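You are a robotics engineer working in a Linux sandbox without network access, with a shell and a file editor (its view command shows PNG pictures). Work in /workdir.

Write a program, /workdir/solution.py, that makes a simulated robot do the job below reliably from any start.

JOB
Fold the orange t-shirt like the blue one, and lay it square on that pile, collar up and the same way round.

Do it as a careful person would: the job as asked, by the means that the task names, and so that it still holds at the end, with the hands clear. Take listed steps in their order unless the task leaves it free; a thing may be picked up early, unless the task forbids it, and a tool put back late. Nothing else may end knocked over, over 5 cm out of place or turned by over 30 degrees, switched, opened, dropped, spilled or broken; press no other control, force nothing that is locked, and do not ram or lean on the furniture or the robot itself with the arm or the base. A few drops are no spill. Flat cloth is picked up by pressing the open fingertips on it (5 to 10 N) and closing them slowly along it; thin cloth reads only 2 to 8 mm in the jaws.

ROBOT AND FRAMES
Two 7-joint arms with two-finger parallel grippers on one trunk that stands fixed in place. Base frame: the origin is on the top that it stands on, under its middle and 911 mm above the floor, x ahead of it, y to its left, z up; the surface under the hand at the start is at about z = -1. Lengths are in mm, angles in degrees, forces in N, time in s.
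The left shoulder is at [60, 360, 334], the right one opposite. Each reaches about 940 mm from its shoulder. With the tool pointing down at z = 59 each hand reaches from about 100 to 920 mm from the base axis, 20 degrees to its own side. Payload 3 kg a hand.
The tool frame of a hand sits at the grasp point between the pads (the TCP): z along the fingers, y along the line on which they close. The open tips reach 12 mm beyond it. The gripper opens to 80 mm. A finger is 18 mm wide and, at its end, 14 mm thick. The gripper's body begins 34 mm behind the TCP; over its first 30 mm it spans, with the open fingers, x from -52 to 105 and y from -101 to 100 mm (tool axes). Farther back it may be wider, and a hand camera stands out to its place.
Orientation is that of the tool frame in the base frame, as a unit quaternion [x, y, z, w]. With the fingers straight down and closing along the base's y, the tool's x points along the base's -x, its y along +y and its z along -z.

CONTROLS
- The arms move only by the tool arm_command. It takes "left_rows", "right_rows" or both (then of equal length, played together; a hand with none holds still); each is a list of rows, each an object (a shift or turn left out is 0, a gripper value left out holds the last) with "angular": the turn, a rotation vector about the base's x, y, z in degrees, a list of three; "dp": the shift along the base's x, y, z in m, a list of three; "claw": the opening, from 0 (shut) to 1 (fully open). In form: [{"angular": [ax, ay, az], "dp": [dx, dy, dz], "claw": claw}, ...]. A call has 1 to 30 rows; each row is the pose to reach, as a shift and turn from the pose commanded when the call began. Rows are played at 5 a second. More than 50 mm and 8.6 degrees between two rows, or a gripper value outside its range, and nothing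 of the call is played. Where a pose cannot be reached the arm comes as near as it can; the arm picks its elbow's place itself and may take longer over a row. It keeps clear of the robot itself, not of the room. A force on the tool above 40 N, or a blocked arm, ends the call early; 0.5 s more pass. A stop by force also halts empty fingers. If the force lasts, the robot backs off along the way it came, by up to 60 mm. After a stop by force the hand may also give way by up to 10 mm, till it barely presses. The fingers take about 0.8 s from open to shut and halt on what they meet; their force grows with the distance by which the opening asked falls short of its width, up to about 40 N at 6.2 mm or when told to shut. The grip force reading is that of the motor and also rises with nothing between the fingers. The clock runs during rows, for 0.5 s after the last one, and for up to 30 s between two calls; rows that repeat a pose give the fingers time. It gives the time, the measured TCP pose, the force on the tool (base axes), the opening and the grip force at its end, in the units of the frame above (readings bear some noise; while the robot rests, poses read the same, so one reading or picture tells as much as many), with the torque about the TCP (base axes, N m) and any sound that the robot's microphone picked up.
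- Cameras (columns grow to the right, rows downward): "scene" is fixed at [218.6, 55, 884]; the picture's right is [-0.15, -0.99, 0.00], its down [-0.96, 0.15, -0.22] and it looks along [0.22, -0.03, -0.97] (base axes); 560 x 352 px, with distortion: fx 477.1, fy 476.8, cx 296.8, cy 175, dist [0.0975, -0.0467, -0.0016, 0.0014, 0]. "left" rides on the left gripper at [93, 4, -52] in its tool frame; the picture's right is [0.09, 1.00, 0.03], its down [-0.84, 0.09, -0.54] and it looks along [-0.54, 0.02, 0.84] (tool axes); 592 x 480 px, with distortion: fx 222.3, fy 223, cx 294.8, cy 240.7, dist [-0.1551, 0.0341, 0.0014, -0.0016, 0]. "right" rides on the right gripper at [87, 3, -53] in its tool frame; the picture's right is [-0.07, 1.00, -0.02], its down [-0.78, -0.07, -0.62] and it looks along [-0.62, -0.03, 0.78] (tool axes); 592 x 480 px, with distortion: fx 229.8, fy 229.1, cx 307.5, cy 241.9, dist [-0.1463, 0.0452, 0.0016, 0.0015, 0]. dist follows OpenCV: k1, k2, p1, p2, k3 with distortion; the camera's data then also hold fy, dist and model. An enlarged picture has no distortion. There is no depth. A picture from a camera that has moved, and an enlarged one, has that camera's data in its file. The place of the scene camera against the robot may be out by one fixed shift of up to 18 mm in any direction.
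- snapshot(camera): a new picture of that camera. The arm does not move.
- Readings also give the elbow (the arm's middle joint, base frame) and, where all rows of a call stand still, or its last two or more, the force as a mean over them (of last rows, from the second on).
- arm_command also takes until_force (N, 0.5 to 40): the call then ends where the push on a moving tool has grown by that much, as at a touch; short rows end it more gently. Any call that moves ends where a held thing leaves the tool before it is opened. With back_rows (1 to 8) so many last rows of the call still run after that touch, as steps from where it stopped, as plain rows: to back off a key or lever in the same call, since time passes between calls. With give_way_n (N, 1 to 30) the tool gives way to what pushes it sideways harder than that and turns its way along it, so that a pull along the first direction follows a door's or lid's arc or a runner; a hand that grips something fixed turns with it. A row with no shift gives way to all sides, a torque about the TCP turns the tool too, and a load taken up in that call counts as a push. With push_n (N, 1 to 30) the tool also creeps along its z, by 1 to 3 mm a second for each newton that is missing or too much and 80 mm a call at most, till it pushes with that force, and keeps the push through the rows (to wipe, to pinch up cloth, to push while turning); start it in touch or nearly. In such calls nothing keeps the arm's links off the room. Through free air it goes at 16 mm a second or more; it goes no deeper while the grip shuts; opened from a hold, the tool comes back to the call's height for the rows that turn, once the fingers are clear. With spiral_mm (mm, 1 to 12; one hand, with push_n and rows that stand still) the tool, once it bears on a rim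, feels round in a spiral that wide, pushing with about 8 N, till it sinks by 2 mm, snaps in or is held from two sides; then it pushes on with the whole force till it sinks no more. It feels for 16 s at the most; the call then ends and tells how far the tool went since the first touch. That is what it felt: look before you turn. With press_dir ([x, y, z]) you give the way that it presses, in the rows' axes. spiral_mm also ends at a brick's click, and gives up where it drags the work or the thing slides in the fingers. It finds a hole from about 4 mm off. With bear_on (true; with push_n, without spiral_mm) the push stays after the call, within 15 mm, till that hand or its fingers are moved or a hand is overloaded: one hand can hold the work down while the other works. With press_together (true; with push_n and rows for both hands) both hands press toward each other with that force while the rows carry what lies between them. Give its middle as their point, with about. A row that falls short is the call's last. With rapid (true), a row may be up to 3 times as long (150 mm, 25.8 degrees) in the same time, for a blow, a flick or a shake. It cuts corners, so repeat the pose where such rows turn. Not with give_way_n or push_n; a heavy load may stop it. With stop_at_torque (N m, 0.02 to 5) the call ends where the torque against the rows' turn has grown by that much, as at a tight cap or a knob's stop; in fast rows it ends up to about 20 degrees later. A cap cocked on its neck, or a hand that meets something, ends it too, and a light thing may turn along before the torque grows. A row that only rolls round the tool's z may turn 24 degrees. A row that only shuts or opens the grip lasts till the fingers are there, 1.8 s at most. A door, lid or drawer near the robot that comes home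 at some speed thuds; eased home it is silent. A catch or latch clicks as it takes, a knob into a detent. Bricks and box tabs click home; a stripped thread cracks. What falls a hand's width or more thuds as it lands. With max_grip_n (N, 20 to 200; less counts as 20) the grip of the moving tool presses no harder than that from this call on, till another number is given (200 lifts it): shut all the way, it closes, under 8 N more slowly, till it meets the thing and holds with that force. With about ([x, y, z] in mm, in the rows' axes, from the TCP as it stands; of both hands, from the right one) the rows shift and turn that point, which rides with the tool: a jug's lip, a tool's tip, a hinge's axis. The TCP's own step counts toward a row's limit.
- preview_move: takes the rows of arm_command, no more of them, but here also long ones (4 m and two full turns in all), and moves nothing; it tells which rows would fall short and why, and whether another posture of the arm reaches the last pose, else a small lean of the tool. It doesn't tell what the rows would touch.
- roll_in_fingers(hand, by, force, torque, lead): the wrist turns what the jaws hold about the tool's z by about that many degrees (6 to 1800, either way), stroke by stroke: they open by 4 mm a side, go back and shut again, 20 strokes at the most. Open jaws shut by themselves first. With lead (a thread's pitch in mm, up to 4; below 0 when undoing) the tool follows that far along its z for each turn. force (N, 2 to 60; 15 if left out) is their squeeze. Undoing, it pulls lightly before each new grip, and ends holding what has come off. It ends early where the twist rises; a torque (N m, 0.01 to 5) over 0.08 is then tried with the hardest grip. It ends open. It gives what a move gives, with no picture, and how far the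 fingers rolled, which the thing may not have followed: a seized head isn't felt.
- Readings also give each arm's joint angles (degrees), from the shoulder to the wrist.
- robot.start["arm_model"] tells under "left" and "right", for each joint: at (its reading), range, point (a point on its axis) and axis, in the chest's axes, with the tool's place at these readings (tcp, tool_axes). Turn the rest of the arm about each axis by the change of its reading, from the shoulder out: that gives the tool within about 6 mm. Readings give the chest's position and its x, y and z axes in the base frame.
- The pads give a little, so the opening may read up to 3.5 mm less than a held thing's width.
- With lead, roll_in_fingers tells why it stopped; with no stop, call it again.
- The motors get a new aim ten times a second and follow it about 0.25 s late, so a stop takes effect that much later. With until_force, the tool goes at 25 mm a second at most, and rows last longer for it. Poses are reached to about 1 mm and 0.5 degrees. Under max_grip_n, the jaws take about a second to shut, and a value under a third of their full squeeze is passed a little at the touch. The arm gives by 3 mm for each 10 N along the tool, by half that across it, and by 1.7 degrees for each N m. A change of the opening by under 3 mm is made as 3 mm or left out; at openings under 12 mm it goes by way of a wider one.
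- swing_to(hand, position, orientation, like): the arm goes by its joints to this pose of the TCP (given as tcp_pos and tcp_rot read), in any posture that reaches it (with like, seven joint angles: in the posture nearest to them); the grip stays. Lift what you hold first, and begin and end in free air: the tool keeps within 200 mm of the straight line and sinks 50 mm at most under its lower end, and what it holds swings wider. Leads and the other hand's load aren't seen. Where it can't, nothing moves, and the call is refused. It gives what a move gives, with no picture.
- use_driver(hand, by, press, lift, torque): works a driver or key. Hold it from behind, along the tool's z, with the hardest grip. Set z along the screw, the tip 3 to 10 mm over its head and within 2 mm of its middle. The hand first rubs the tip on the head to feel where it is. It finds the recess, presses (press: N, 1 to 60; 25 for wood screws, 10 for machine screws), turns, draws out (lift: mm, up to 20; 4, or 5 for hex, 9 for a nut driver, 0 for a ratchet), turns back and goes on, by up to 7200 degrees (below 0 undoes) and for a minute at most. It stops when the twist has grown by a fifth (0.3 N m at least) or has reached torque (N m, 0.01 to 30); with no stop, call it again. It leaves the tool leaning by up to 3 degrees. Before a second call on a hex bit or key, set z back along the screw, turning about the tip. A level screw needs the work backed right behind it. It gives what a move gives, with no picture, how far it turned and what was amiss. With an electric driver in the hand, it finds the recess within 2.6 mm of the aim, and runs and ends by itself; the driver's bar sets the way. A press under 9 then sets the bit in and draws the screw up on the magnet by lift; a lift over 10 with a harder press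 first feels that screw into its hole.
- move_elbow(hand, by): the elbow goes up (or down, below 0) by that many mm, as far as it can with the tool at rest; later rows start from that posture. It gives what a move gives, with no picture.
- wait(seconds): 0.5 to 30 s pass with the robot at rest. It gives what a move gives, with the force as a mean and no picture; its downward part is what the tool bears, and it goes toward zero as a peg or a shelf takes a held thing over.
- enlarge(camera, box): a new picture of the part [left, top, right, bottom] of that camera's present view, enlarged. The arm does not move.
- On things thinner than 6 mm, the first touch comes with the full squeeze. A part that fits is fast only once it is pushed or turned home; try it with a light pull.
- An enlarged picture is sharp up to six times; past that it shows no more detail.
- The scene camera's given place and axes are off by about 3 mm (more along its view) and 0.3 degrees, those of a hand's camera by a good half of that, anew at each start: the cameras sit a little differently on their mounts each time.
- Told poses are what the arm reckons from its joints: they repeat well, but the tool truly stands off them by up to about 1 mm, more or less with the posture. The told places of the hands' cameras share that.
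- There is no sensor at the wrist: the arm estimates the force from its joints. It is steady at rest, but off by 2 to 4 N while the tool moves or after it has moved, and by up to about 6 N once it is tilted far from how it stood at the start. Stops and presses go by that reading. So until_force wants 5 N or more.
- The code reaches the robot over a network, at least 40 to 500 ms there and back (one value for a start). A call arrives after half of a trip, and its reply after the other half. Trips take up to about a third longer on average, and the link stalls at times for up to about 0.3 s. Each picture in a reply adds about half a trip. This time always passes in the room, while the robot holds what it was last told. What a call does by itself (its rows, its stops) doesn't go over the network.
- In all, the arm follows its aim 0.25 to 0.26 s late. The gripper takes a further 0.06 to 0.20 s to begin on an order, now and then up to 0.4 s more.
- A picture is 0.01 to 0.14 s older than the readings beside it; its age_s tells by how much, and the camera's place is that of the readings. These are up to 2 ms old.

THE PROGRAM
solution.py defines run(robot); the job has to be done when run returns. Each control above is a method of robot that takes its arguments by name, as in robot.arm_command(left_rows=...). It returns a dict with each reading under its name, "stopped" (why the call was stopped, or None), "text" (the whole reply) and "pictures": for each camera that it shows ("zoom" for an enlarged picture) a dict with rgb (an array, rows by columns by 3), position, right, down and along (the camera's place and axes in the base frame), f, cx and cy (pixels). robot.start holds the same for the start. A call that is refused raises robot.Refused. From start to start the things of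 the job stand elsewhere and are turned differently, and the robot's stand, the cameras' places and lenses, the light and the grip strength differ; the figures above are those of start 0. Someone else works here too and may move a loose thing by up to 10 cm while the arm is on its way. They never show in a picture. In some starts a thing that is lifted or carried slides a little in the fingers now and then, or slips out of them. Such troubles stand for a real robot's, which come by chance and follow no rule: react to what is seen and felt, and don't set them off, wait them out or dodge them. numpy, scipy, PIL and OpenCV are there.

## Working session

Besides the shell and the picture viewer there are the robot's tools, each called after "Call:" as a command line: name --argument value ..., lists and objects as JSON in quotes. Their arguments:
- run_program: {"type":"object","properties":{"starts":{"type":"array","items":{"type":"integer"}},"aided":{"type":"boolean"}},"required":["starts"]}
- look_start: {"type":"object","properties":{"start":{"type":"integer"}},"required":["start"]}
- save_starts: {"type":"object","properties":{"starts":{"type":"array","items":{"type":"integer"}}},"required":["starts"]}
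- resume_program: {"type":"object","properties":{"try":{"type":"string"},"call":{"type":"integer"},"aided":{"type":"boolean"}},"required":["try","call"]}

Start 0 reads:
t: 0.0
left_tcp_pos: [501.9, 228.1, 284.1]
left_tcp_rot: [0.001, 1.0, 0.0, -0.001]
left_contact_force: [0.0, 0.0, 0.0]
left_torque: [0.0, 0.0, 0.0]
left_grip_width: 79.9
left_finger_force: 0.1
left_joint angles: [10.0, -11.4, 6.5, 138.9, 1.6, 52.5, 15.3]
left_elbow: [75.9, 347.9, 660.1]
right_tcp_pos: [614.6, -234.3, 237.3]
right_tcp_rot: [0.0, 1.0, 0.0, 0.001]
right_contact_force: [0.0, 0.0, 0.0]
right_torque: [0.0, 0.0, 0.0]
right_grip_width: 79.9
right_finger_force: 0.1
right_joint angles: [8.4, 9.8, 4.5, 120.8, -1.0, 49.3, 13.5]
right_elbow: [192.1, -334.0, 631.0]
chest position: [-0.0, -0.1, 334.1]
chest axes: [[1.0, 0.0, 0.0], [0.0, 1.0, 0.0], [0.0, 0.0, 1.0]]
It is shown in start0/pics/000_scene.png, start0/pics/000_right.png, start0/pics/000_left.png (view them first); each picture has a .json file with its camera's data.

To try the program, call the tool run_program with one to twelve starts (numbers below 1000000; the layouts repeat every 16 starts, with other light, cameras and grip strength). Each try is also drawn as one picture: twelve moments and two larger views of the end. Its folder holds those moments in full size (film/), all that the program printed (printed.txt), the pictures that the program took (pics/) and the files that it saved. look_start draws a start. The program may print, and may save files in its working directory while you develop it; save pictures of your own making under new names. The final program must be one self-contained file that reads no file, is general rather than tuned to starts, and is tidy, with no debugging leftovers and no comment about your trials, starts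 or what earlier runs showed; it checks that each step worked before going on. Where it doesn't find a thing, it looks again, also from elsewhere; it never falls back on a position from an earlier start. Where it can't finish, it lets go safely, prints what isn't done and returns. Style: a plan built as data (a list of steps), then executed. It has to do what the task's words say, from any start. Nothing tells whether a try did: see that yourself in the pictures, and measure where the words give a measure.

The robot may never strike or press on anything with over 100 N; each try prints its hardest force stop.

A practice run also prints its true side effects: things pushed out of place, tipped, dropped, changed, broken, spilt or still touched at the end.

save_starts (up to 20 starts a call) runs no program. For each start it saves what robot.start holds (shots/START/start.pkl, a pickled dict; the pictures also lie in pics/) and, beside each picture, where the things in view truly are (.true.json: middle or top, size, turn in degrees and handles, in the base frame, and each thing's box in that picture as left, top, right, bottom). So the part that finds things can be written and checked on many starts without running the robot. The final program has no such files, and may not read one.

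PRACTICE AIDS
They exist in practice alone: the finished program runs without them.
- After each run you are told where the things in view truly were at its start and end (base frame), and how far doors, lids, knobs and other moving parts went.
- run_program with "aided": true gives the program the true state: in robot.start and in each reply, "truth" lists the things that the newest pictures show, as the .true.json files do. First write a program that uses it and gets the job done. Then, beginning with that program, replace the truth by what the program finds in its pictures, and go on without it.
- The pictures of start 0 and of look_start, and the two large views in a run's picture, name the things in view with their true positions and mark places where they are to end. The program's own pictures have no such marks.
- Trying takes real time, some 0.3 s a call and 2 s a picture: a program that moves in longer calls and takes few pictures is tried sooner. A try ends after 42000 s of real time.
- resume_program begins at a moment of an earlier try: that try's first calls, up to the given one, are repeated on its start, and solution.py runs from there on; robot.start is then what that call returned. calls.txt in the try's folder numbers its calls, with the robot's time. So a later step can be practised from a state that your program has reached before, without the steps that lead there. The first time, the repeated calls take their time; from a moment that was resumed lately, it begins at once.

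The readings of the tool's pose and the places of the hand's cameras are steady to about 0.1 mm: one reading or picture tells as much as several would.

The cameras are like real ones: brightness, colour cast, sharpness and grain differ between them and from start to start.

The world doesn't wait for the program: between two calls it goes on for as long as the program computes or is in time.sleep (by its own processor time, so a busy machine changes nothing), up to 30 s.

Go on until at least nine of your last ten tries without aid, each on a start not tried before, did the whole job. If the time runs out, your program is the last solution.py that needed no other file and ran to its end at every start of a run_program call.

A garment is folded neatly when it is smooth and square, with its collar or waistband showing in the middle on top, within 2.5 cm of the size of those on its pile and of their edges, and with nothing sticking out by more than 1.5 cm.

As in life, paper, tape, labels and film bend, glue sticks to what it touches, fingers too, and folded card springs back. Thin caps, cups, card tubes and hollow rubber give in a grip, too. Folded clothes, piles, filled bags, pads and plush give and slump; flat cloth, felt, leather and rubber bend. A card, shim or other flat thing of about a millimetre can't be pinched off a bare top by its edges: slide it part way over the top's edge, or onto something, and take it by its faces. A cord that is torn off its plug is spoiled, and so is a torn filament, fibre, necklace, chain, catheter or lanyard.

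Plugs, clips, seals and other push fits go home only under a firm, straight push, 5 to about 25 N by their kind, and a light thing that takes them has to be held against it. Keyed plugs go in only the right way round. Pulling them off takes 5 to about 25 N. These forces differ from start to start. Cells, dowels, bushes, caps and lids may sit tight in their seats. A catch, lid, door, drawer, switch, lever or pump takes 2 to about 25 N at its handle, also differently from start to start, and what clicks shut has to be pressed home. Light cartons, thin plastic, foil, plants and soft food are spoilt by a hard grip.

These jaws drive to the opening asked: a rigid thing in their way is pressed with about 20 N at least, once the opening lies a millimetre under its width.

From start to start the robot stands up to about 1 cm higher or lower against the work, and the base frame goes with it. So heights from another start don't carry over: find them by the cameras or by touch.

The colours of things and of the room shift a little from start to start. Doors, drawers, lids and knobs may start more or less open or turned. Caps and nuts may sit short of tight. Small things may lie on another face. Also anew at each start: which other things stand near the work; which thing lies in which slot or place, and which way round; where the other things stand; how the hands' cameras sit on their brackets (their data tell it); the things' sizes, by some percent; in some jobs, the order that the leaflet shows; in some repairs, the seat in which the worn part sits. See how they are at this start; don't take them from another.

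```bash
cd /workdir; ls -laR . | head -50; cat start0/pics/*.json; nproc; free -g
```

```text
.:
total 16
drwxr-xr-x  4 agent agent 4096 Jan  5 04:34 .
drwxr-xr-x 22 root  root  4096 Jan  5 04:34 ..
drwxr-xr-x  2 agent agent 4096 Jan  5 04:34 pics
drwxr-xr-x  3 agent agent 4096 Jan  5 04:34 start0

./pics:
total 8
drwxr-xr-x 2 agent agent 4096 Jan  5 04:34 .
drwxr-xr-x 4 agent agent 4096 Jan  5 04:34 ..

./start0:
total 12
drwxr-xr-x 3 agent agent 4096 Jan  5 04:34 .
drwxr-xr-x 4 agent agent 4096 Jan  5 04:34 ..
drwxr-xr-x 2 agent agent 4096 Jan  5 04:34 pics

./start0/pics:
total 1092
drwxr-xr-x 2 agent agent   4096 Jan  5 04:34 .
drwxr-xr-x 3 agent agent   4096 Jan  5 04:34 ..
-rw-r--r-- 1 agent agent    274 Jan  1  1970 000_left.json
-rw-r--r-- 1 agent agent 392480 Jan  1  1970 000_left.png
-rw-r--r-- 1 agent agent    273 Jan  1  1970 000_right.json
-rw-r--r-- 1 agent agent 397842 Jan  1  1970 000_right.png
-rw-r--r-- 1 agent agent    274 Jan  1  1970 000_scene.json
-rw-r--r-- 1 agent agent 301872 Jan  1  1970 000_scene.png
{"position": [407.3, 232.0, 335.8], "right": [-0.0841, 0.9959, -0.0325], "down": [0.8393, 0.0884, 0.5364], "along": [0.537, 0.0179, -0.8433], "f": 222.3, "cx": 294.8, "cy": 240.7, "fy": 223.0, "dist": [-0.1551, 0.0341, 0.0014, -0.0016, 0], "model": "radial", "age_s": 0.044}{"position": [527.6, -231.1, 290.8], "right": [0.0739, 0.997, 0.0228], "down": [0.777, -0.0718, 0.6255], "along": [0.6252, -0.0284, -0.7799], "f": 229.8, "cx": 307.5, "cy": 241.9, "fy": 229.1, "dist": [-0.1463, 0.0452, 0.0016, 0.0015, 0], "model": "radial", "age_s": 0.045}{"position": [218.6, 55.0, 884.0], "right": [-0.1491, -0.9888, 0.0], "down": [-0.9639, 0.1454, -0.2233], "along": [0.2208, -0.0333, -0.9748], "f": 477.1, "cx": 296.8, "cy": 175.0, "fy": 476.8, "dist": [0.0975,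 -0.0467, -0.0016, 0.0014, 0], "model": "radial", "age_s": 0.044}2
               total        used        free      shared  buff/cache   available
Mem:               3           0           3           0           0           3
Swap:              0           0           0
```

View /workdir/start0/pics/000_scene.png

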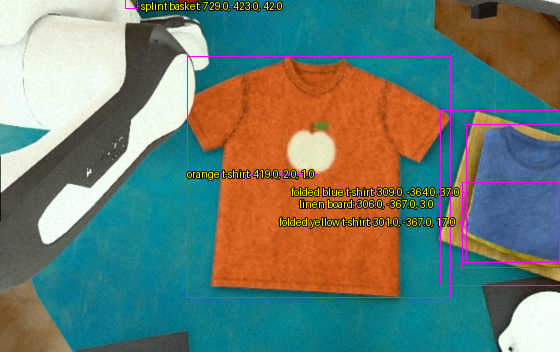

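View /workdir/start0/pics/000_right.png

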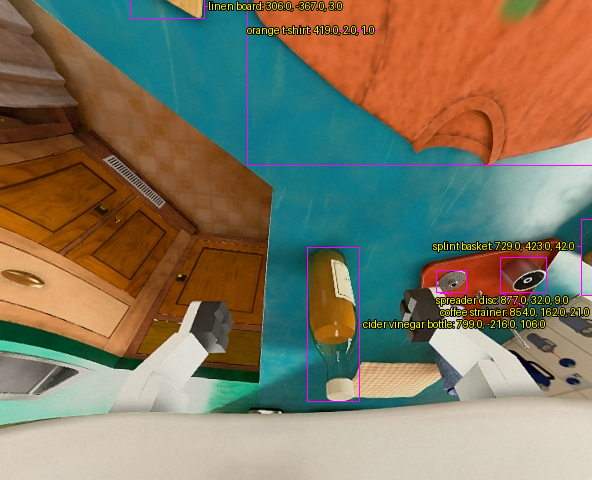

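View /workdir/start0/pics/000_left.png

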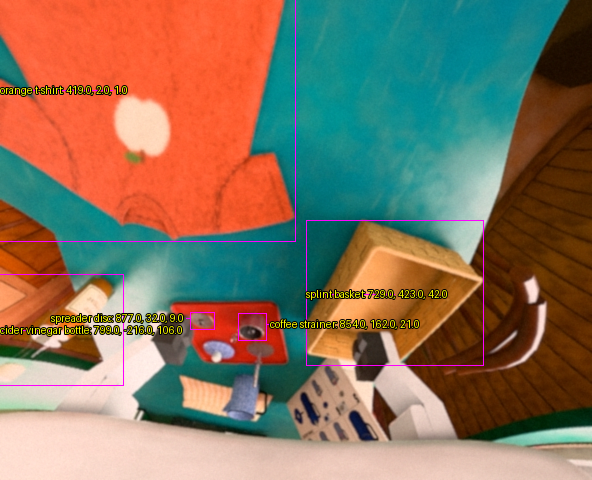

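Call:
save_starts --starts '[0,1,2,3,4,5,6,7,8,9,10,11,12,13,14,15]'

```text
shots/0: start.pkl, pics/000_scene.true.json, pics/000_right.true.json, pics/000_left.true.json
shots/1: start.pkl, pics/000_scene.true.json, pics/000_right.true.json, pics/000_left.true.json
shots/2: start.pkl, pics/000_scene.true.json, pics/000_right.true.json, pics/000_left.true.json
shots/3: start.pkl, pics/000_scene.true.json, pics/000_right.true.json, pics/000_left.true.json
shots/4: start.pkl, pics/000_scene.true.json, pics/000_right.true.json, pics/000_left.true.json
shots/5: start.pkl, pics/000_scene.true.json, pics/000_right.true.json, pics/000_left.true.json
shots/6: start.pkl, pics/000_scene.true.json, pics/000_right.true.json, pics/000_left.true.json
shots/7: start.pkl, pics/000_scene.true.json, pics/000_right.true.json, pics/000_left.true.json
shots/8: start.pkl, pics/000_scene.true.json, pics/000_right.true.json, pics/000_left.true.json
shots/9: start.pkl, pics/000_scene.true.json, pics/000_right.true.json, pics/000_left.true.json
shots/10: start.pkl, pics/000_scene.true.json, pics/000_right.true.json, pics/000_left.true.json
shots/11: start.pkl, pics/000_scene.true.json, pics/000_right.true.json, pics/000_left.true.json
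shots/12: start.pkl, pics/000_scene.true.json, pics/000_right.true.json, pics/000_left.true.json
shots/13: start.pkl, pics/000_scene.true.json, pics/000_right.true.json, pics/000_left.true.json
shots/14: start.pkl, pics/000_scene.true.json, pics/000_right.true.json, pics/000_left.true.json
shots/15: start.pkl, pics/000_scene.true.json, pics/000_right.true.json, pics/000_left.true.json
```

```bash
cd /workdir; ls -R shots | head -40; cat shots/0/pics/*scene*.true.json
```

```text
shots:
0
1
10
11
12
13
14
15
2
3
4
5
6
7
8
9

shots/0:
pics
start.pkl

shots/0/pics:
000_left.json
000_left.png
000_left.true.json
000_right.json
000_right.png
000_right.true.json
000_scene.json
000_scene.png
000_scene.true.json

shots/1:
pics
start.pkl

shots/1/pics:
000_left.json
000_left.png
{"time_s": 0.0, "things": [{"name": "orange t-shirt", "centre": [419.0, 2.0, 1.0], "corners": [[479.0, -269.0, 2.0], [582.0, 225.0, 2.0], [226.0, 212.0, 1.0], [158.0, -114.0, 1.0]], "top_z": 8.0, "own_corners": [[226.0, 212.0, 1.0], [158.0, -114.0, 1.0], [479.0, -269.0, 2.0], [582.0, 225.0, 2.0]], "lies_open": 1.0, "neck": [617.0, -40.0, 1.0], "box": [187, 56, 450, 297]}, {"name": "cider vinegar bottle", "centre": [799.0, -216.0, 106.0], "size": [66.0, 66.0, 214.0], "yaw": 175.0, "tilt": 0, "foot_top_z": [-1.0, 213.0]}, {"name": "folded blue t-shirt", "centre": [309.0, -364.0, 37.0], "corners": [[430.0, -321.0, 42.0], [237.0, -252.0, 38.0], [175.0, -377.0, 39.0], [346.0, -487.0, 43.0]], "top_z": 47.0, "box": [466, 124, 589, 262]}, {"name": "splint basket", "centre": [729.0, 423.0, 42.0], "size": [218.0, 288.0, 85.0], "yaw": -102.0, "tilt": 0, "foot_top_z": [-1.0, 84.0], "box": [125, -10, 137, 8]}, {"name": "folded yellow t-shirt", "centre": [301.0, -367.0, 17.0], "corners": [[422.0, -330.0, 24.0], [235.0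, -253.0, 20.0], [167.0, -374.0, 19.0], [332.0, -491.0, 24.0]], "top_z": 27.0, "box": [462, 182, 559, 267]}, {"name": "linen board", "centre": [306.0, -367.0, 3.0], "size": [230.0, 260.0, 8.0], "yaw": -118.0, "tilt": 0, "foot_top_z": [-1.0, 7.0], "box": [440, 110, 596, 285]}, {"name": "spreader disc", "centre": [877.0, 32.0, 9.0], "size": [60.0, 60.0, 12.0], "yaw": 10.0, "tilt": 0, "foot_top_z": [3.0, 15.0]}, {"name": "coffee strainer", "centre": [854.0, 162.0, 21.0], "size": [58.0, 57.0, 36.0], "yaw": 10.0, "tilt": 0, "foot_top_z": [3.0, 39.0]}]}
```

```bash
cd /workdir; cat > mont.py <<'E'
import sys
from PIL import Image, ImageDraw
def mont(files, out, cols=4, scale=1.0):
    ims=[Image.open(f).convert('RGB') for f in files]
    w=max(i.width for i in ims); h=max(i.height for i in ims)
    w=int(w*scale);h=int(h*scale)
    rows=(len(ims)+cols-1)//cols
    M=Image.new('RGB',(w*cols,h*rows))
    for k,(i,f) in enumerate(zip(ims,files)):
        i=i.resize((int(i.width*scale),int(i.height*scale)),Image.LANCZOS)
        ImageDraw.Draw(i).text((3,3),f[-40:],fill=(255,255,0))
        M.paste(i,((k%cols)*w,(k//cols)*h))
    M.save(out)
if __name__=='__main__':
    mont(sys.argv[4:],sys.argv[1],int(sys.argv[2]),float(sys.argv[3]))
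E
python3 mont.py m1.png 3 1 $(for i in 0 1 2 3 4 5 6 7 8; do echo shots/$i/pics/000_scene.png; done)
python3 mont.py m2.png 3 1 $(for i in 9 10 11 12 13 14 15; do echo shots/$i/pics/000_scene.png; done)
python3 - <<'E'
import json,pickle
for i in range(16):
    s=pickle.load(open(f'shots/{i}/start.pkl','rb'))
    print('==',i,s['left_tcp_pos'],s['right_tcp_pos'],s['pictures']['scene']['position'],s['pictures']['scene']['along'],s['pictures']['scene']['f'])
    seen=set()
    for c in ['scene','left','right']:
      for t in json.load(open(f'shots/{i}/pics/000_{c}.true.json'))['things']:
        if t['name'] in seen: continue
        seen.add(t['name'])
        t.pop('box',0)
        if 'shirt' in t['name'] or 'board' in t['name']:
            if 'own_corners' in t: t.pop('corners')
            print('  ',str(t).replace('.0','').replace("'",""))
        else: print('     ',t['name'],str(t['centre']).replace('.0',''),str(t.get('size')).replace('.0',''),end=';')
    print()
print(s.keys()); print(s['text']); print(s['arm_model'])
E
```

```text
== 0 [501.9, 228.1, 284.1] [614.6, -234.3, 237.3] [218.6  55.  884. ] [ 0.2208 -0.0333 -0.9748] 477.1
   {name: orange t-shirt, centre: [419, 2, 1], top_z: 8, own_corners: [[226, 212, 1], [158, -114, 1], [479, -269, 2], [582, 225, 2]], lies_open: 1, neck: [617, -40, 1]}
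      cider vinegar bottle [799, -216, 106] [66, 66, 214];   {name: folded blue t-shirt, centre: [309, -364, 37], corners: [[430, -321, 42], [237, -252, 38], [175, -377, 39], [346, -487, 43]], top_z: 47}
      splint basket [729, 423, 42] [218, 288, 85];   {name: folded yellow t-shirt, centre: [301, -367, 17], corners: [[422, -330, 24], [235, -253, 20], [167, -374, 19], [332, -491, 24]], top_z: 27}
   {name: linen board, centre: [306, -367, 3], size: [230, 260, 8], yaw: -118, tilt: 0, foot_top_z: [-1, 7]}
      spreader disc [877, 32, 9] [60, 60, 12];      coffee strainer [854, 162, 21] [58, 57, 36];
== 1 [516.8, 319.8, 296.9] [605.3, -105.8, 274.7] [300.7  49.7 876.4] [ 0.1308  0.0403 -0.9906] 467.7
   {name: orange t-shirt, centre: [531, 129, -4], top_z: 2, own_corners: [[342, 344, -5], [267, 19, -4], [585, -142, -4], [699, 349, -4]], lies_open: 1, neck: [728, 83, -5]}
   {name: folded blue t-shirt, centre: [379, -262, 31], corners: [[451, -369, 38], [481, -185, 36], [277, -177, 33], [255, -315, 33]], top_z: 42}
      oregano shaker [540, 583, 40] [44, 44, 92];      cider vinegar bottle [923, -65, 101] [66, 66, 214];   {name: folded yellow t-shirt, centre: [372, -268, 11], corners: [[496, -227, 17], [275, -178, 14], [247, -314, 14], [439, -377, 18]], top_z: 21}
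   {name: linen board, centre: [377, -266, -2], size: [230, 260, 8], yaw: -101, tilt: 0, foot_top_z: [-6, 2]}
      splint basket [736, 507, 36] [218, 288, 85];
== 2 [463.5, 485.9, 289.2] [622.3, 21.6, 296.2] [671.6 339.9 883.6] [-0.3616 -0.255  -0.8968] 463.0
   {name: orange t-shirt, centre: [533, 180, 0], top_z: 8, own_corners: [[271, 294, -1], [342, -30, 5], [698, -42, 0], [591, 451, 0]], lies_open: 1, neck: [731, 223, -1]}
      splint basket [598, 645, 40] [218, 288, 85];   {name: folded blue t-shirt, centre: [312, -174, 35], corners: [[433, -216, 42], [348, -51, 40], [180, -166, 37], [244, -290, 37]], top_z: 46}

== 3 [444.9, 503.6, 326.0] [484.8, 19.4, 281.6] [595.8 349.5 876.4] [-0.3331 -0.2224 -0.9163] 481.8
   {name: orange t-shirt, centre: [490, 261, -6], top_z: 0, own_corners: [[224, 365, -6], [306, 42, -6], [662, 44, -5], [539, 533, -5]], lies_open: 1, neck: [686, 310, -6]}
   {name: folded blue t-shirt, centre: [452, -212, 30], corners: [[562, -280, 36], [514, -100, 35], [325, -176, 32], [361, -310, 32]], top_z: 40}
      splint basket [484, 674, 35] [218, 288, 85];   {name: folded yellow t-shirt, centre: [448, -220, 10], corners: [[554, -292, 17], [515, -111, 17], [323, -177, 13], [353, -313, 12]], top_z: 20}
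   {name: linen board, centre: [452, -216, -4], size: [230, 260, 8], yaw: -77, tilt: 0, foot_top_z: [-8, 0]}
      spreader disc [706, 489, 2] [60, 60, 12];
== 4 [460.1, 408.5, 311.2] [485.2, -17.5, 321.7] [ 47.3 225.8 843.1] [ 0.4711 -0.1727 -0.865 ] 467.7
   {name: orange t-shirt, centre: [479, 159, -7], top_z: -1, own_corners: [[266, 348, -8], [231, 17, -7], [567, -104, -7], [619, 398, -7]], lies_open: 1, neck: [681, 138, -8]}
      splint basket [528, 573, 33] [218, 288, 85];   {name: folded blue t-shirt, centre: [355, -274, 28], corners: [[457, -352, 35], [428, -168, 33], [232, -226, 30], [254, -363, 30]], top_z: 39}
   {name: folded yellow t-shirt, centre: [350, -281, 8], corners: [[448, -363, 15], [427, -180, 16], [230, -227, 11], [246, -365, 10]], top_z: 18}
   {name: linen board, centre: [354, -278, -6], size: [230, 260, 8], yaw: -82, tilt: 0, foot_top_z: [-10, -2]}
      coffee strainer [784, 420, 12] [58, 57, 36];
== 5 [507.3, 337.9, 234.3] [648.1, -14.1, 270.9] [289.9 297.9 864.2] [ 0.1839 -0.3857 -0.9041] 491.5
   {name: orange t-shirt, centre: [447, 119, -7], top_z: -1, own_corners: [[252, 328, -8], [187, 2, -7], [509, -151, -7], [609, 344, -6]], lies_open: 1, neck: [645, 79, -8]}
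      green goblet [863, -105, 66] [72, 70, 150];      splint basket [634, 542, 33] [218, 288, 85];      corn relish jar [317, 570, 52] [80, 80, 122];      coffee strainer [821, 244, 13] [58, 57, 36];      spreader disc [900, 139, 1] [60, 60, 12];      coil spring [908, 232, 3] [15, 15, 16];
== 6 [423.3, 522.7, 227.8] [556.6, 60.4, 286.9] [369.8 186.  921.9] [-0.1212 -0.0653 -0.9905] 481.8
   {name: orange t-shirt, centre: [435, 202, -4], top_z: 3, own_corners: [[196, 358, -4], [211, 26, -4], [560, -45, -3], [538, 459, -4]], lies_open: 1, neck: [637, 211, -4]}
      splint basket [459, 671, 36] [218, 288, 85];      coffee strainer [737, 447, 16] [58, 57, 36];   {name: folded blue t-shirt, centre: [385, -180, 31], corners: [[468, -83, 37], [267, -118, 33], [275, -257, 33], [478, -269, 38]], top_z: 42}
      oregano shaker [860, 108, 40] [44, 44, 92];   {name: folded yellow t-shirt, centre: [379, -186, 12], corners: [[466, -94, 19], [266, -119, 14], [267, -258, 14], [468, -279, 18]], top_z: 22}
   {name: linen board, centre: [383, -184, -2], size: [230, 260, 8], yaw: -88, tilt: 0, foot_top_z: [-6, 2]}
      spreader disc [752, 316, 4] [60, 60, 12];
== 7 [543.8, 348.4, 292.9] [591.5, -52.8, 319.2] [295.  282.5 876.6] [ 0.1997 -0.3973 -0.8957] 472.3
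   {name: orange t-shirt, centre: [530, 103, -8], top_z: 0, own_corners: [[283, 246, -8], [315, -85, -8], [668, -137, -7], [619, 365, -7]], lies_open: 1, neck: [731, 122, -8]}
      black olives can [476, 596, 45] [74, 74, 110];      splint basket [737, 553, 33] [218, 288, 85];   {name: folded blue t-shirt, centre: [361, -229, 28], corners: [[436, -334, 34], [462, -150, 33], [258, -146, 30], [238, -284, 30]], top_z: 38}
   {name: folded yellow t-shirt, centre: [355, -235, 8], corners: [[458, -160, 15], [256, -147, 11], [230, -284, 10], [424, -342, 15]], top_z: 18}
   {name: linen board, centre: [359, -233, -6], size: [230, 260, 8], yaw: -99, tilt: 0, foot_top_z: [-10, -2]}
      laundry starch box [945, -115, 60] [90, 45, 140];      spreader disc [865, 251, 0] [60, 60, 12];
== 8 [361.9, 478.9, 318.8] [552.4, 107.5, 270.6] [133.1 152.3 838.4] [ 0.3196  0.0519 -0.9461] 467.7
   {name: orange t-shirt, centre: [446, 263, -7], top_z: -1, own_corners: [[172, 345, -7], [281, 30, -7], [636, 62, -6], [472, 539, -6]], lies_open: 1, neck: [637, 329, -7]}
      splint basket [451, 669, 34] [218, 288, 85];   {name: folded blue t-shirt, centre: [423, -164, 29], corners: [[528, -238, 35], [492, -55, 34], [298, -119, 30], [326, -256, 30]], top_z: 39}
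      cider vinegar bottle [900, 139, 98] [66, 66, 214];   {name: folded yellow t-shirt, centre: [419, -171, 9], corners: [[492, -67, 16], [297, -121, 12], [318, -258, 11], [520, -249, 15]], top_z: 19}
   {name: linen board, centre: [423, -168, -5], size: [230, 260, 8], yaw: -80, tilt: 0, foot_top_z: [-9, -1]}

== 9 [500.3, 451.5, 261.5] [650.6, -32.0, 245.6] [280.8  67.1 900.9] [ 0.1435  0.1292 -0.9812] 481.8
   {name: orange t-shirt, centre: [519, 161, -1], top_z: 6, own_corners: [[299, 343, -2], [276, 11, -1], [616, -99, -1], [650, 405, -1]], lies_open: 1, neck: [721, 147, -2]}
      splint basket [557, 637, 39] [218, 288, 85];      black olives can [949, 65, 51] [74, 74, 110];   {name: folded blue t-shirt, centre: [320, -224, 34], corners: [[438, -172, 38], [239, -117, 35], [186, -247, 36], [367, -345, 40]], top_z: 45}

== 10 [496.2, 452.8, 310.3] [595.0, 13.6, 262.9] [289.1  31.1 862. ] [ 0.1273  0.1921 -0.9731] 467.7
   {name: orange t-shirt, centre: [456, 167, 0], top_z: 12, own_corners: [[266, 380, -1], [193, 56, 0], [510, -104, 1], [623, 387, 0]], lies_open: 1, neck: [653, 122, -1]}
      splint basket [579, 583, 40] [218, 288, 85];      nutmeg shaker [301, 581, 44] [44, 44, 92];      corn relish jar [886, -1, 59] [80, 80, 122];   {name: folded blue t-shirt, centre: [376, -193, 35], corners: [[485, -264, 41], [442, -81, 39], [249, -153, 36], [281, -289, 37]], top_z: 46}
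   {name: linen board, centre: [376, -197, 2], size: [230, 260, 8], yaw: -78, tilt: 0, foot_top_z: [-2, 6]}

== 11 [514.7, 431.4, 295.1] [679.4, -106.9, 283.2] [205.5 222.7 929.6] [ 0.3543 -0.2407 -0.9036] 472.3
   {name: orange t-shirt, centre: [463, 176, 2], top_z: 8, own_corners: [[200, 285, 1], [275, -39, 2], [632, -44, 2], [517, 447, 7]], lies_open: 1, neck: [660, 222, 1]}
      splint basket [605, 577, 42] [218, 288, 85];      cider vinegar bottle [900, 16, 106] [66, 66, 214];      coffee strainer [819, 359, 21] [58, 57, 36];
== 12 [460.0, 428.1, 336.4] [626.6, -89.4, 300.2] [299.4 321.6 931.9] [ 0.1327 -0.4085 -0.9031] 463.0
   {name: orange t-shirt, centre: [463, 142, 0], top_z: 7, own_corners: [[220, 291, 0], [244, -41, 0], [596, -101, 0], [558, 401, 3]], lies_open: 1, neck: [665, 157, 0]}
      splint basket [596, 519, 40] [218, 288, 85];      oregano shaker [880, -69, 44] [44, 44, 92];   {name: folded blue t-shirt, centre: [294, -202, 35], corners: [[399, -277, 42], [364, -94, 41], [170, -157, 37], [196, -294, 37]], top_z: 46}

== 13 [381.0, 552.9, 324.3] [631.6, 23.7, 334.0] [193.9 368.8 961.3] [ 0.2691 -0.3767 -0.8864] 467.7
   {name: orange t-shirt, centre: [487, 278, 0], top_z: 6, own_corners: [[253, 441, -1], [258, 108, 0], [605, 28, 0], [598, 532, 0]], lies_open: 1, neck: [690, 281, -1]}
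      splint basket [458, 649, 40] [218, 288, 85];      nutmeg shaker [930, 135, 44] [44, 44, 92];
== 14 [542.3, 396.7, 276.1] [663.2, -180.7, 258.7] [563.1  78.4 964.8] [-0.2298  0.0052 -0.9732] 467.7
   {name: orange t-shirt, centre: [533, 75, 2], top_z: 8, own_corners: [[389, 322, 1], [253, 18, 2], [535, -202, 2], [740, 259, 2]], lies_open: 1, neck: [718, -7, 1]}
      splint basket [745, 512, 42] [218, 288, 85];      laundry starch box [961, -43, 70] [90, 45, 140];   {name: folded blue t-shirt, centre: [304, -207, 37], corners: [[423, -155, 41], [224, -100, 38], [170, -230, 39], [350, -329, 44]], top_z: 48}
      coffee strainer [867, 253, 22] [58, 57, 36];   {name: linen board, centre: [301, -210, 4], size: [230, 260, 8], yaw: -114, tilt: 0, foot_top_z: [0, 8]}

== 15 [542.5, 396.2, 261.3] [575.9, -56.5, 284.7] [255.  332.7 881.9] [ 0.1598 -0.4299 -0.8886] 481.8
   {name: orange t-shirt, centre: [435, 119, -5], top_z: 1, own_corners: [[262, 345, -5], [165, 27, -5], [472, -156, -4], [618, 327, -4]], lies_open: 1, neck: [629, 60, -5]}
      splint basket [688, 488, 36] [218, 288, 85];      corn relish jar [840, -92, 54] [80, 80, 122];      nutmeg shaker [876, 355, 39] [44, 44, 92];      spreader disc [860, 102, 3] [60, 60, 12];   {name: folded blue t-shirt, centre: [316, -299, 31], corners: [[411, -385, 37], [397, -199, 36], [197, -240, 32], [208, -379, 32]], top_z: 41}

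dict_keys(['stopped', 'text', 't', 'left_tcp_pos', 'left_tcp_rot', 'left_contact_force', 'left_torque', 'left_grip_width', 'left_finger_force', 'left_joint angles', 'left_elbow', 'right_tcp_pos', 'right_tcp_rot', 'right_contact_force', 'right_torque', 'right_grip_width', 'right_finger_force', 'right_joint angles', 'right_elbow', 'chest position', 'chest axes', 'pictures', 'arm_model'])
t: 0.0
left_tcp_pos: [542.5, 396.2, 261.3]
left_tcp_rot: [-0.001, 1.0, 0.0, -0.001]
left_contact_force: [0.0, 0.0, 0.0]
left_torque: [0.0, 0.0, 0.0]
left_grip_width: 80.0
left_finger_force: 0.0
left_joint angles: [-4.7, -5.6, 0.5, 136.3, 0.1, 49.3, -4.3]
left_elbow: [110.9, 364.1, 657.0]
right_tcp_pos: [575.9, -56.5, 284.7]
right_tcp_rot: [-0.001, 1.0, 0.001, 0.0]
right_contact_force: [0.0, 0.0, 0.0]
right_torque: [0.0, 0.0, 0.0]
right_grip_width: 80.0
right_finger_force: 0.1
right_joint angles: [24.9, 11.2, 5.8, 111.3, -1.3, 57.5, 31.3]
right_elbow: [185.0, -292.9, 628.0]
chest position: [-0.1, 0.2, 334.0]
chest axes: [[1.0, 0.0004, 0.0], [-0.0004, 1.0, 0.0], [0.0, 0.0, 1.0]]
{'left': {'at': [-4.71, -5.56, 0.46, 136.33, 0.07, 49.28, -4.27], 'range': [[-164.0, 164.0], [-99.0, 99.0], [-164.0, 164.0], [6.0, 174.0], [-164.0, 164.0], [-33.0, 179.0], [-209.0, 119.0]], 'point': [[60.0, 360.0, 0.0], [60.0, 360.0, 0.0], [29.5, 357.5, 314.6], [111.4, 363.6, 322.5], [455.1, 389.3, 134.2], [455.1, 389.3, 134.2], [542.8, 395.8, 27.1]], 'axis': [[0.0, 0.0, -1.0], [-0.082, 0.9966, 0.0], [0.0965, 0.0079, -0.9953], [-0.0741, 0.9972, 0.0008], [-0.7552, -0.0566, 0.6531], [-0.0749, 0.9972, -0.0001], [0.0009, 0.0002, 1.0]], 'slides': [False, False, False, False, False, False, False], 'tcp': [542.7, 395.8, -72.9], 'tool_axes': [[-1.0, -0.0005, 0.0009], [-0.0005, 1.0, -0.0002], [-0.0009, -0.0002, -1.0]]}, 'right':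 {'at': [24.93, 11.2, 5.81, 111.29, -1.29, 57.54, 31.28], 'range': [[-164.0, 164.0], [-99.0, 99.0], [-164.0, 164.0], [6.0, 174.0], [-164.0, 164.0], [-33.0, 179.0], [-209.0, 119.0]], 'point': [[60.0, -360.0, 0.0], [60.0, -360.0, 0.0], [115.7, -334.1, 310.0], [185.1, -292.6, 294.1], [500.8, -102.7, 157.8], [500.8, -102.7, 157.8], [576.0, -56.8, 50.9]], 'axis': [[0.0, 0.0, 1.0], [-0.4215, 0.9068, 0.0], [0.1761, 0.0819, 0.981], [-0.5094, 0.8603, 0.0197], [0.7209, 0.4391, -0.5362], [-0.5198, 0.8543, 0.0006], [0.0003, 0.0009, -1.0]], 'slides': [False, False, False, False, False, False, False], 'tcp': [576.0, -56.7, -49.1], 'tool_axes': [[-1.0, -0.0007, -0.0003], [-0.0007, 1.0, 0.0009], [0.0003, 0.0009, -1.0]]}}
```

View /workdir/m1.png

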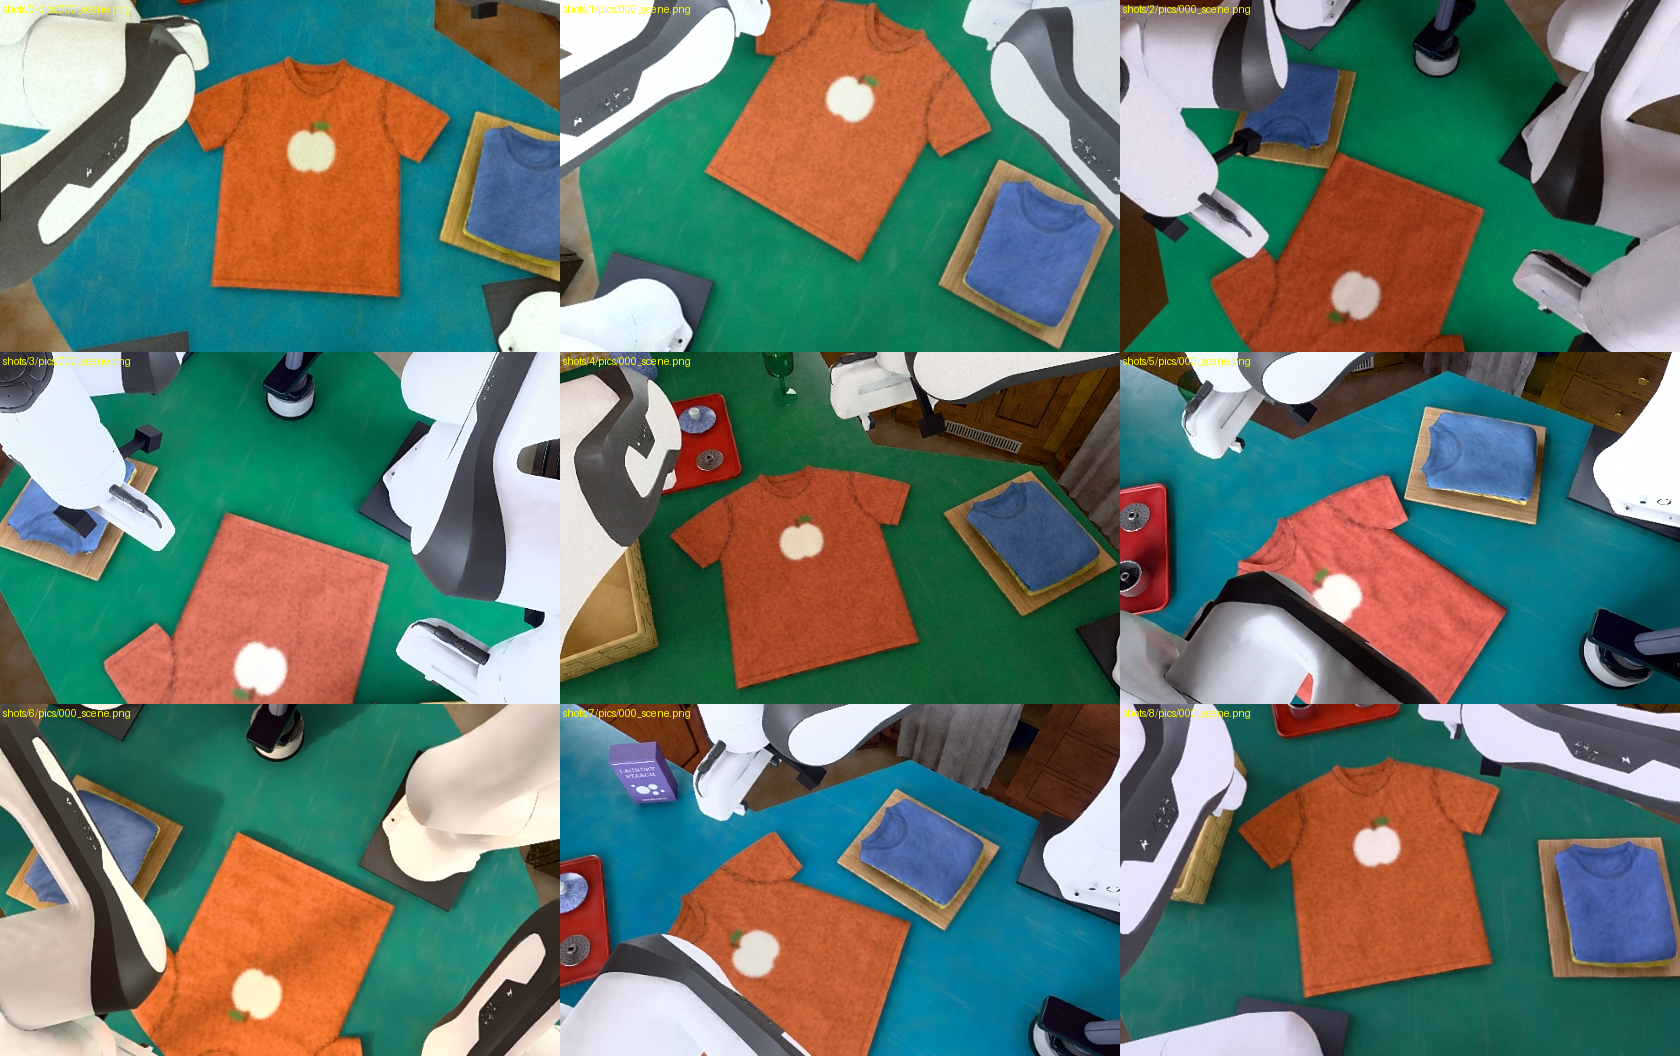

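View /workdir/m2.png

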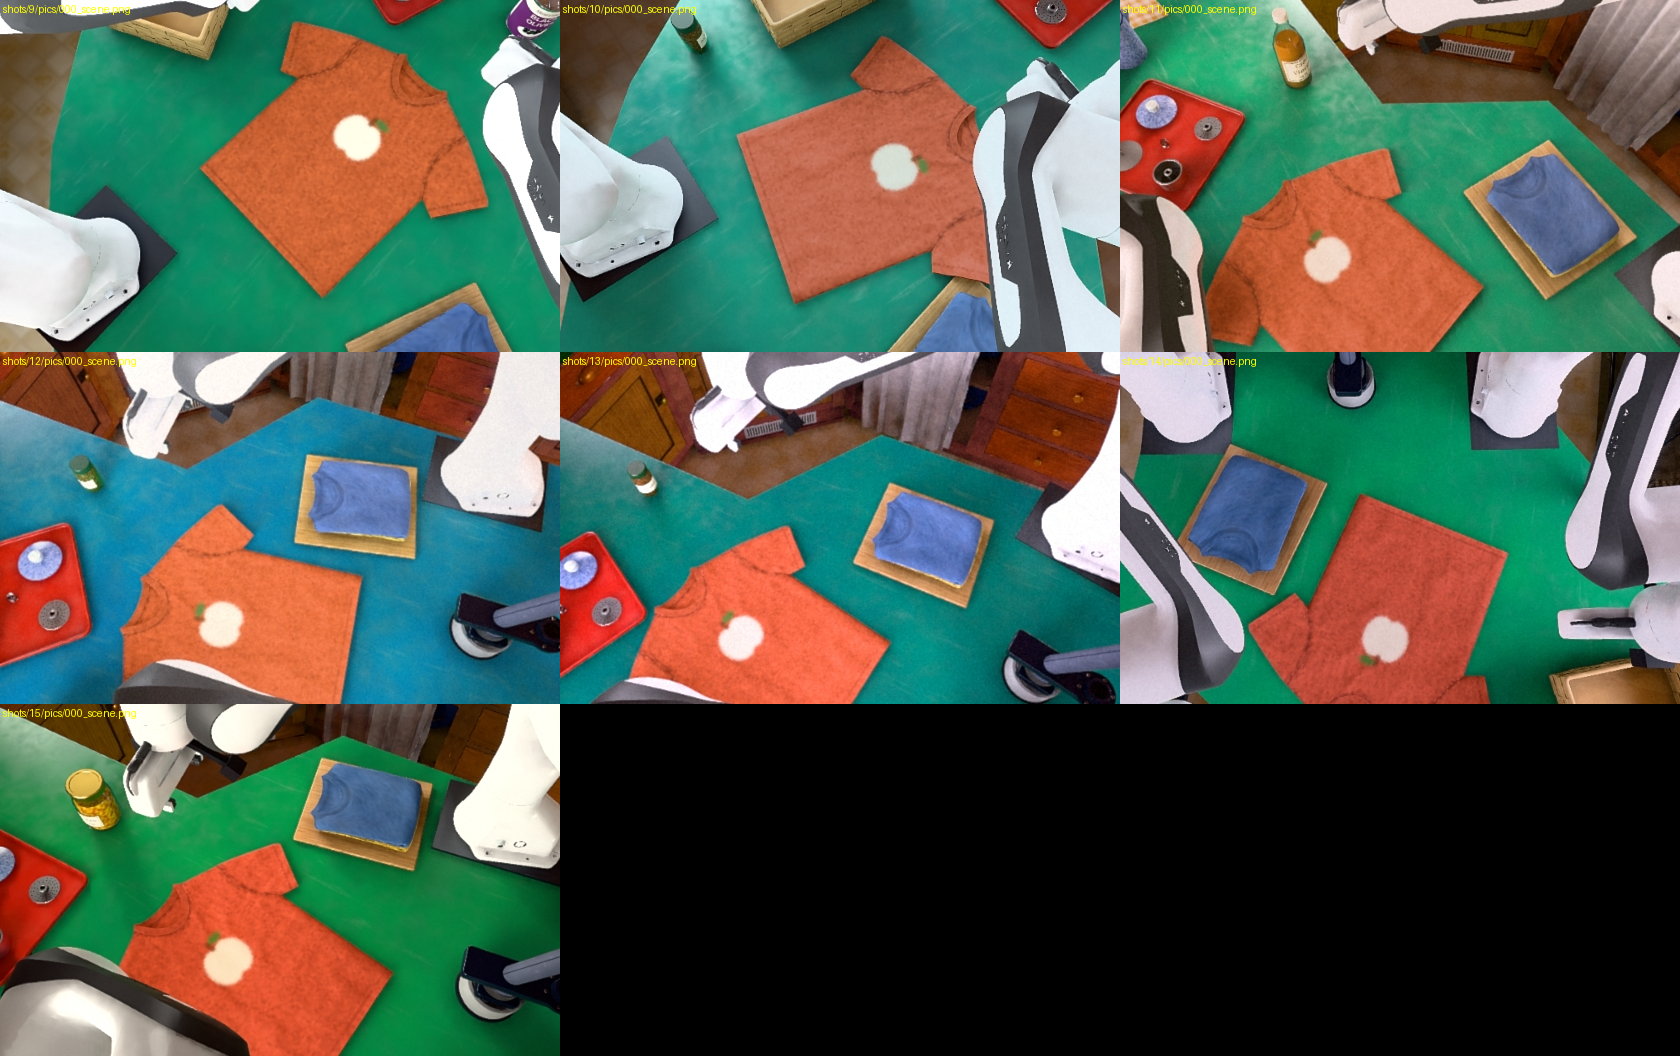

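```bash
cd /workdir; cat > lib.py <<'E'
import numpy as np, cv2, time, pickle
from scipy.spatial.transform import Rotation as Rot

HANDS=('left','right')
DOWN=Rot.from_quat([0,1,0,0])
def down(yaw=0.0, lean=None):
    r=Rot.from_euler('z',yaw,degrees=True)*DOWN
    if lean is not None: r=Rot.from_rotvec(np.array(lean,float),degrees=True)*r
    return r

class Bot:
    def __init__(s,robot):
        s.r=robot; s.last=robot.start; s.truth={}
        s.take(robot.start)
        s.claw={h:min(1,s.last[h+'_grip_width']/80) if s.last[h+'_grip_width']>15 else 0 for h in HANDS}
        s.cmd={h:(s.pos(h),s.rot(h)) for h in HANDS}
        s.n=0
    def take(s,rep):
        if 'left_tcp_pos' in rep: s.last=rep
        tr=rep.get('truth')
        if tr:
            if isinstance(tr,dict): tr=tr.get('things',[])
            for t in tr: s.truth[t['name']]=t
        return rep
    def pos(s,h): return np.array(s.last[h+'_tcp_pos'],float)
    def rot(s,h): return Rot.from_quat(s.last[h+'_tcp_rot'])
    def force(s,h): return np.array(s.last[h+'_contact_force'],float)
    def sync(s,hs=HANDS):
        for h in hs: s.cmd[h]=(s.pos(h),s.rot(h))
    def log(s,tag):
        L=s.last
        print(f"[{tag}] t={L['t']} stop={L.get('stopped')}",*[f"{h[0].upper()} p={L[h+'_tcp_pos']} f={L[h+'_contact_force']} w={L[h+'_grip_width']} g={L[h+'_finger_force']}" for h in HANDS])
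    def play(s,paths,**kw):
        """paths: hand -> list of (pos, rot, claw), equal lengths"""
        n=len(next(iter(paths.values())))
        for a in range(0,n,30):
            args={}
            for h,p in paths.items():
                p0,r0=s.cmd[h]
                args[h+'_rows']=[{'dp':((np.array(q)-p0)/1000).tolist(),'angular':(r*r0.inv()).as_rotvec(degrees=True).tolist(),**({} if c is None else {'claw':float(c)})} for q,r,c in p[a:a+30]]
            rep=s.take(s.r.arm_command(**args,**kw))
            for h,p in paths.items():
                q,r,c=p[a:a+30][-1]; s.cmd[h]=(np.array(q,float),r)
                if c is not None: s.claw[h]=c
            if rep.get('stopped') or 'push_n' in kw or 'until_force' in kw:
                s.sync(paths.keys())
                if rep.get('stopped'): print('stopped:',rep['stopped']); return rep
            for h in paths:
                if np.linalg.norm(s.pos(h)-s.cmd[h][0])>6: print('short',h,s.pos(h),s.cmd[h][0],rep['text'][:300])
        return rep
    def move(s,step=40,turn=8,**goals):
        """goals: hand=(pos,rot[,claw]) or a list of them"""
        kw={k:goals.pop(k) for k in list(goals) if k not in HANDS}
        goals={h:(g if isinstance(g,list) else [g]) for h,g in goals.items()}
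        cur={h:s.cmd[h] for h in goals}; paths={h:[] for h in goals}
        for k in range(len(next(iter(goals.values())))):
            seg={}
            for h,g in goals.items():
                g=g[k]; p=cur[h][0] if g[0] is None else np.array(g[0],float); r=cur[h][1] if g[1] is None else g[1]
                seg[h]=(p,r,g[2] if len(g)>2 else None)
            n=int(np.ceil(max([1]+[max(np.linalg.norm(seg[h][0]-cur[h][0])/step,np.degrees((seg[h][1]*cur[h][1].inv()).magnitude())/turn) for h in goals])))
            for h in goals:
                p,r,c=seg[h]; p0,r0=cur[h]; rv=(r*r0.inv()).as_rotvec()
                for i in range(1,n+1): paths[h].append((p0+(p-p0)*i/n,Rot.from_rotvec(rv*i/n)*r0,c))
                cur[h]=(p,r)
        return s.play(paths,**kw)
    def snap(s,cam,name=None):
        rep=s.take(s.r.snapshot(camera=cam)); p=rep['pictures'][cam]
        if name: pickle.dump(p,open(name+'.pkl','wb'))
        return p

def project(pic,P):
    P=np.atleast_2d(np.array(P,float))-np.array(pic['position'])
    z=P@np.array(pic['along']); x=P@np.array(pic['right'])/z; y=P@np.array(pic['down'])/z
    k1,k2,p1,p2,k3=pic.get('dist',[0]*5); r2=x*x+y*y; g=1+k1*r2+k2*r2**2+k3*r2**3
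    return np.stack([pic['f']*(x*g+2*p1*x*y+p2*(r2+2*x*x))+pic['cx'],pic.get('fy',pic['f'])*(y*g+p1*(r2+2*y*y)+2*p2*x*y)+pic['cy']],-1)
E
cat > e1.py <<'E'
def run(robot):
    b=Bot(robot)
    print(type(robot.start.get('truth')))
    T=b.truth['orange t-shirt']; B=b.truth['folded blue t-shirt']
    c=np.array(T['own_corners']); neck=np.array(T['neck']); hem=(c[0]+c[1])/2
    u=neck-hem; u[2]=0; u/=np.linalg.norm(u); v=np.array([-u[1],u[0],0]); yaw=np.degrees(np.arctan2(u[1],u[0]))
    t0=time.time()
    rep=b.move(left=([350,560,350],down(0)),right=([B['centre'][0]+20,B['centre'][1],260],down(0)))
    print(rep['text'],list(rep['pictures']),time.time()-t0)
    p=b.snap('scene'); b.snap('right')
    for P,w in ((neck-30*u,50),(B['centre'],90)):
        x,y=project(p,P)[0]
        box=[int(max(0,x-w)),int(max(0,y-w)),int(min(559,x+w)),int(min(351,y+w))]
        rep=robot.enlarge(camera='scene',box=box); print({k:(v_ if k!='rgb' else v_.shape) for k,v_ in rep['pictures']['zoom'].items()})
    g=hem+u*30+v*90
    b.move(left=(g+[0,0,40],down(yaw),0.5),right=([350,-150,250],down(90)))
    b.log('above')
    rep=b.move(left=(g+[0,0,0],None),step=4,until_force=6); b.log('touch'); print(rep['text'])
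    p0,r0=b.cmd['left']
    rep=b.play({'left':[(p0,r0,c_) for c_ in list(np.linspace(.5,0,11))+[0,0]]},push_n=7); b.log('pinch'); print(rep['text'])
    b.snap('left')
    b.move(left=(g+[0,0,60],None),step=15); b.log('lift')
    b.snap('left'); b.snap('right')
    b.move(left=(g+u*120+[0,0,160],None),step=25); b.log('lift')
    b.snap('right'); b.snap('scene')
    b.move(left=(g+u*300+[0,0,30],None),step=25); b.log('over')
    b.move(left=(None,None,0.5)); b.move(left=(g+u*300+[0,0,150],None)); b.move(left=([350,560,350],down(0)))
    b.snap('scene'); b.snap('right'); print(b.truth['orange t-shirt'],time.time()-t0)
E
cat lib.py e1.py > solution.py
```

```text
(no output)
```

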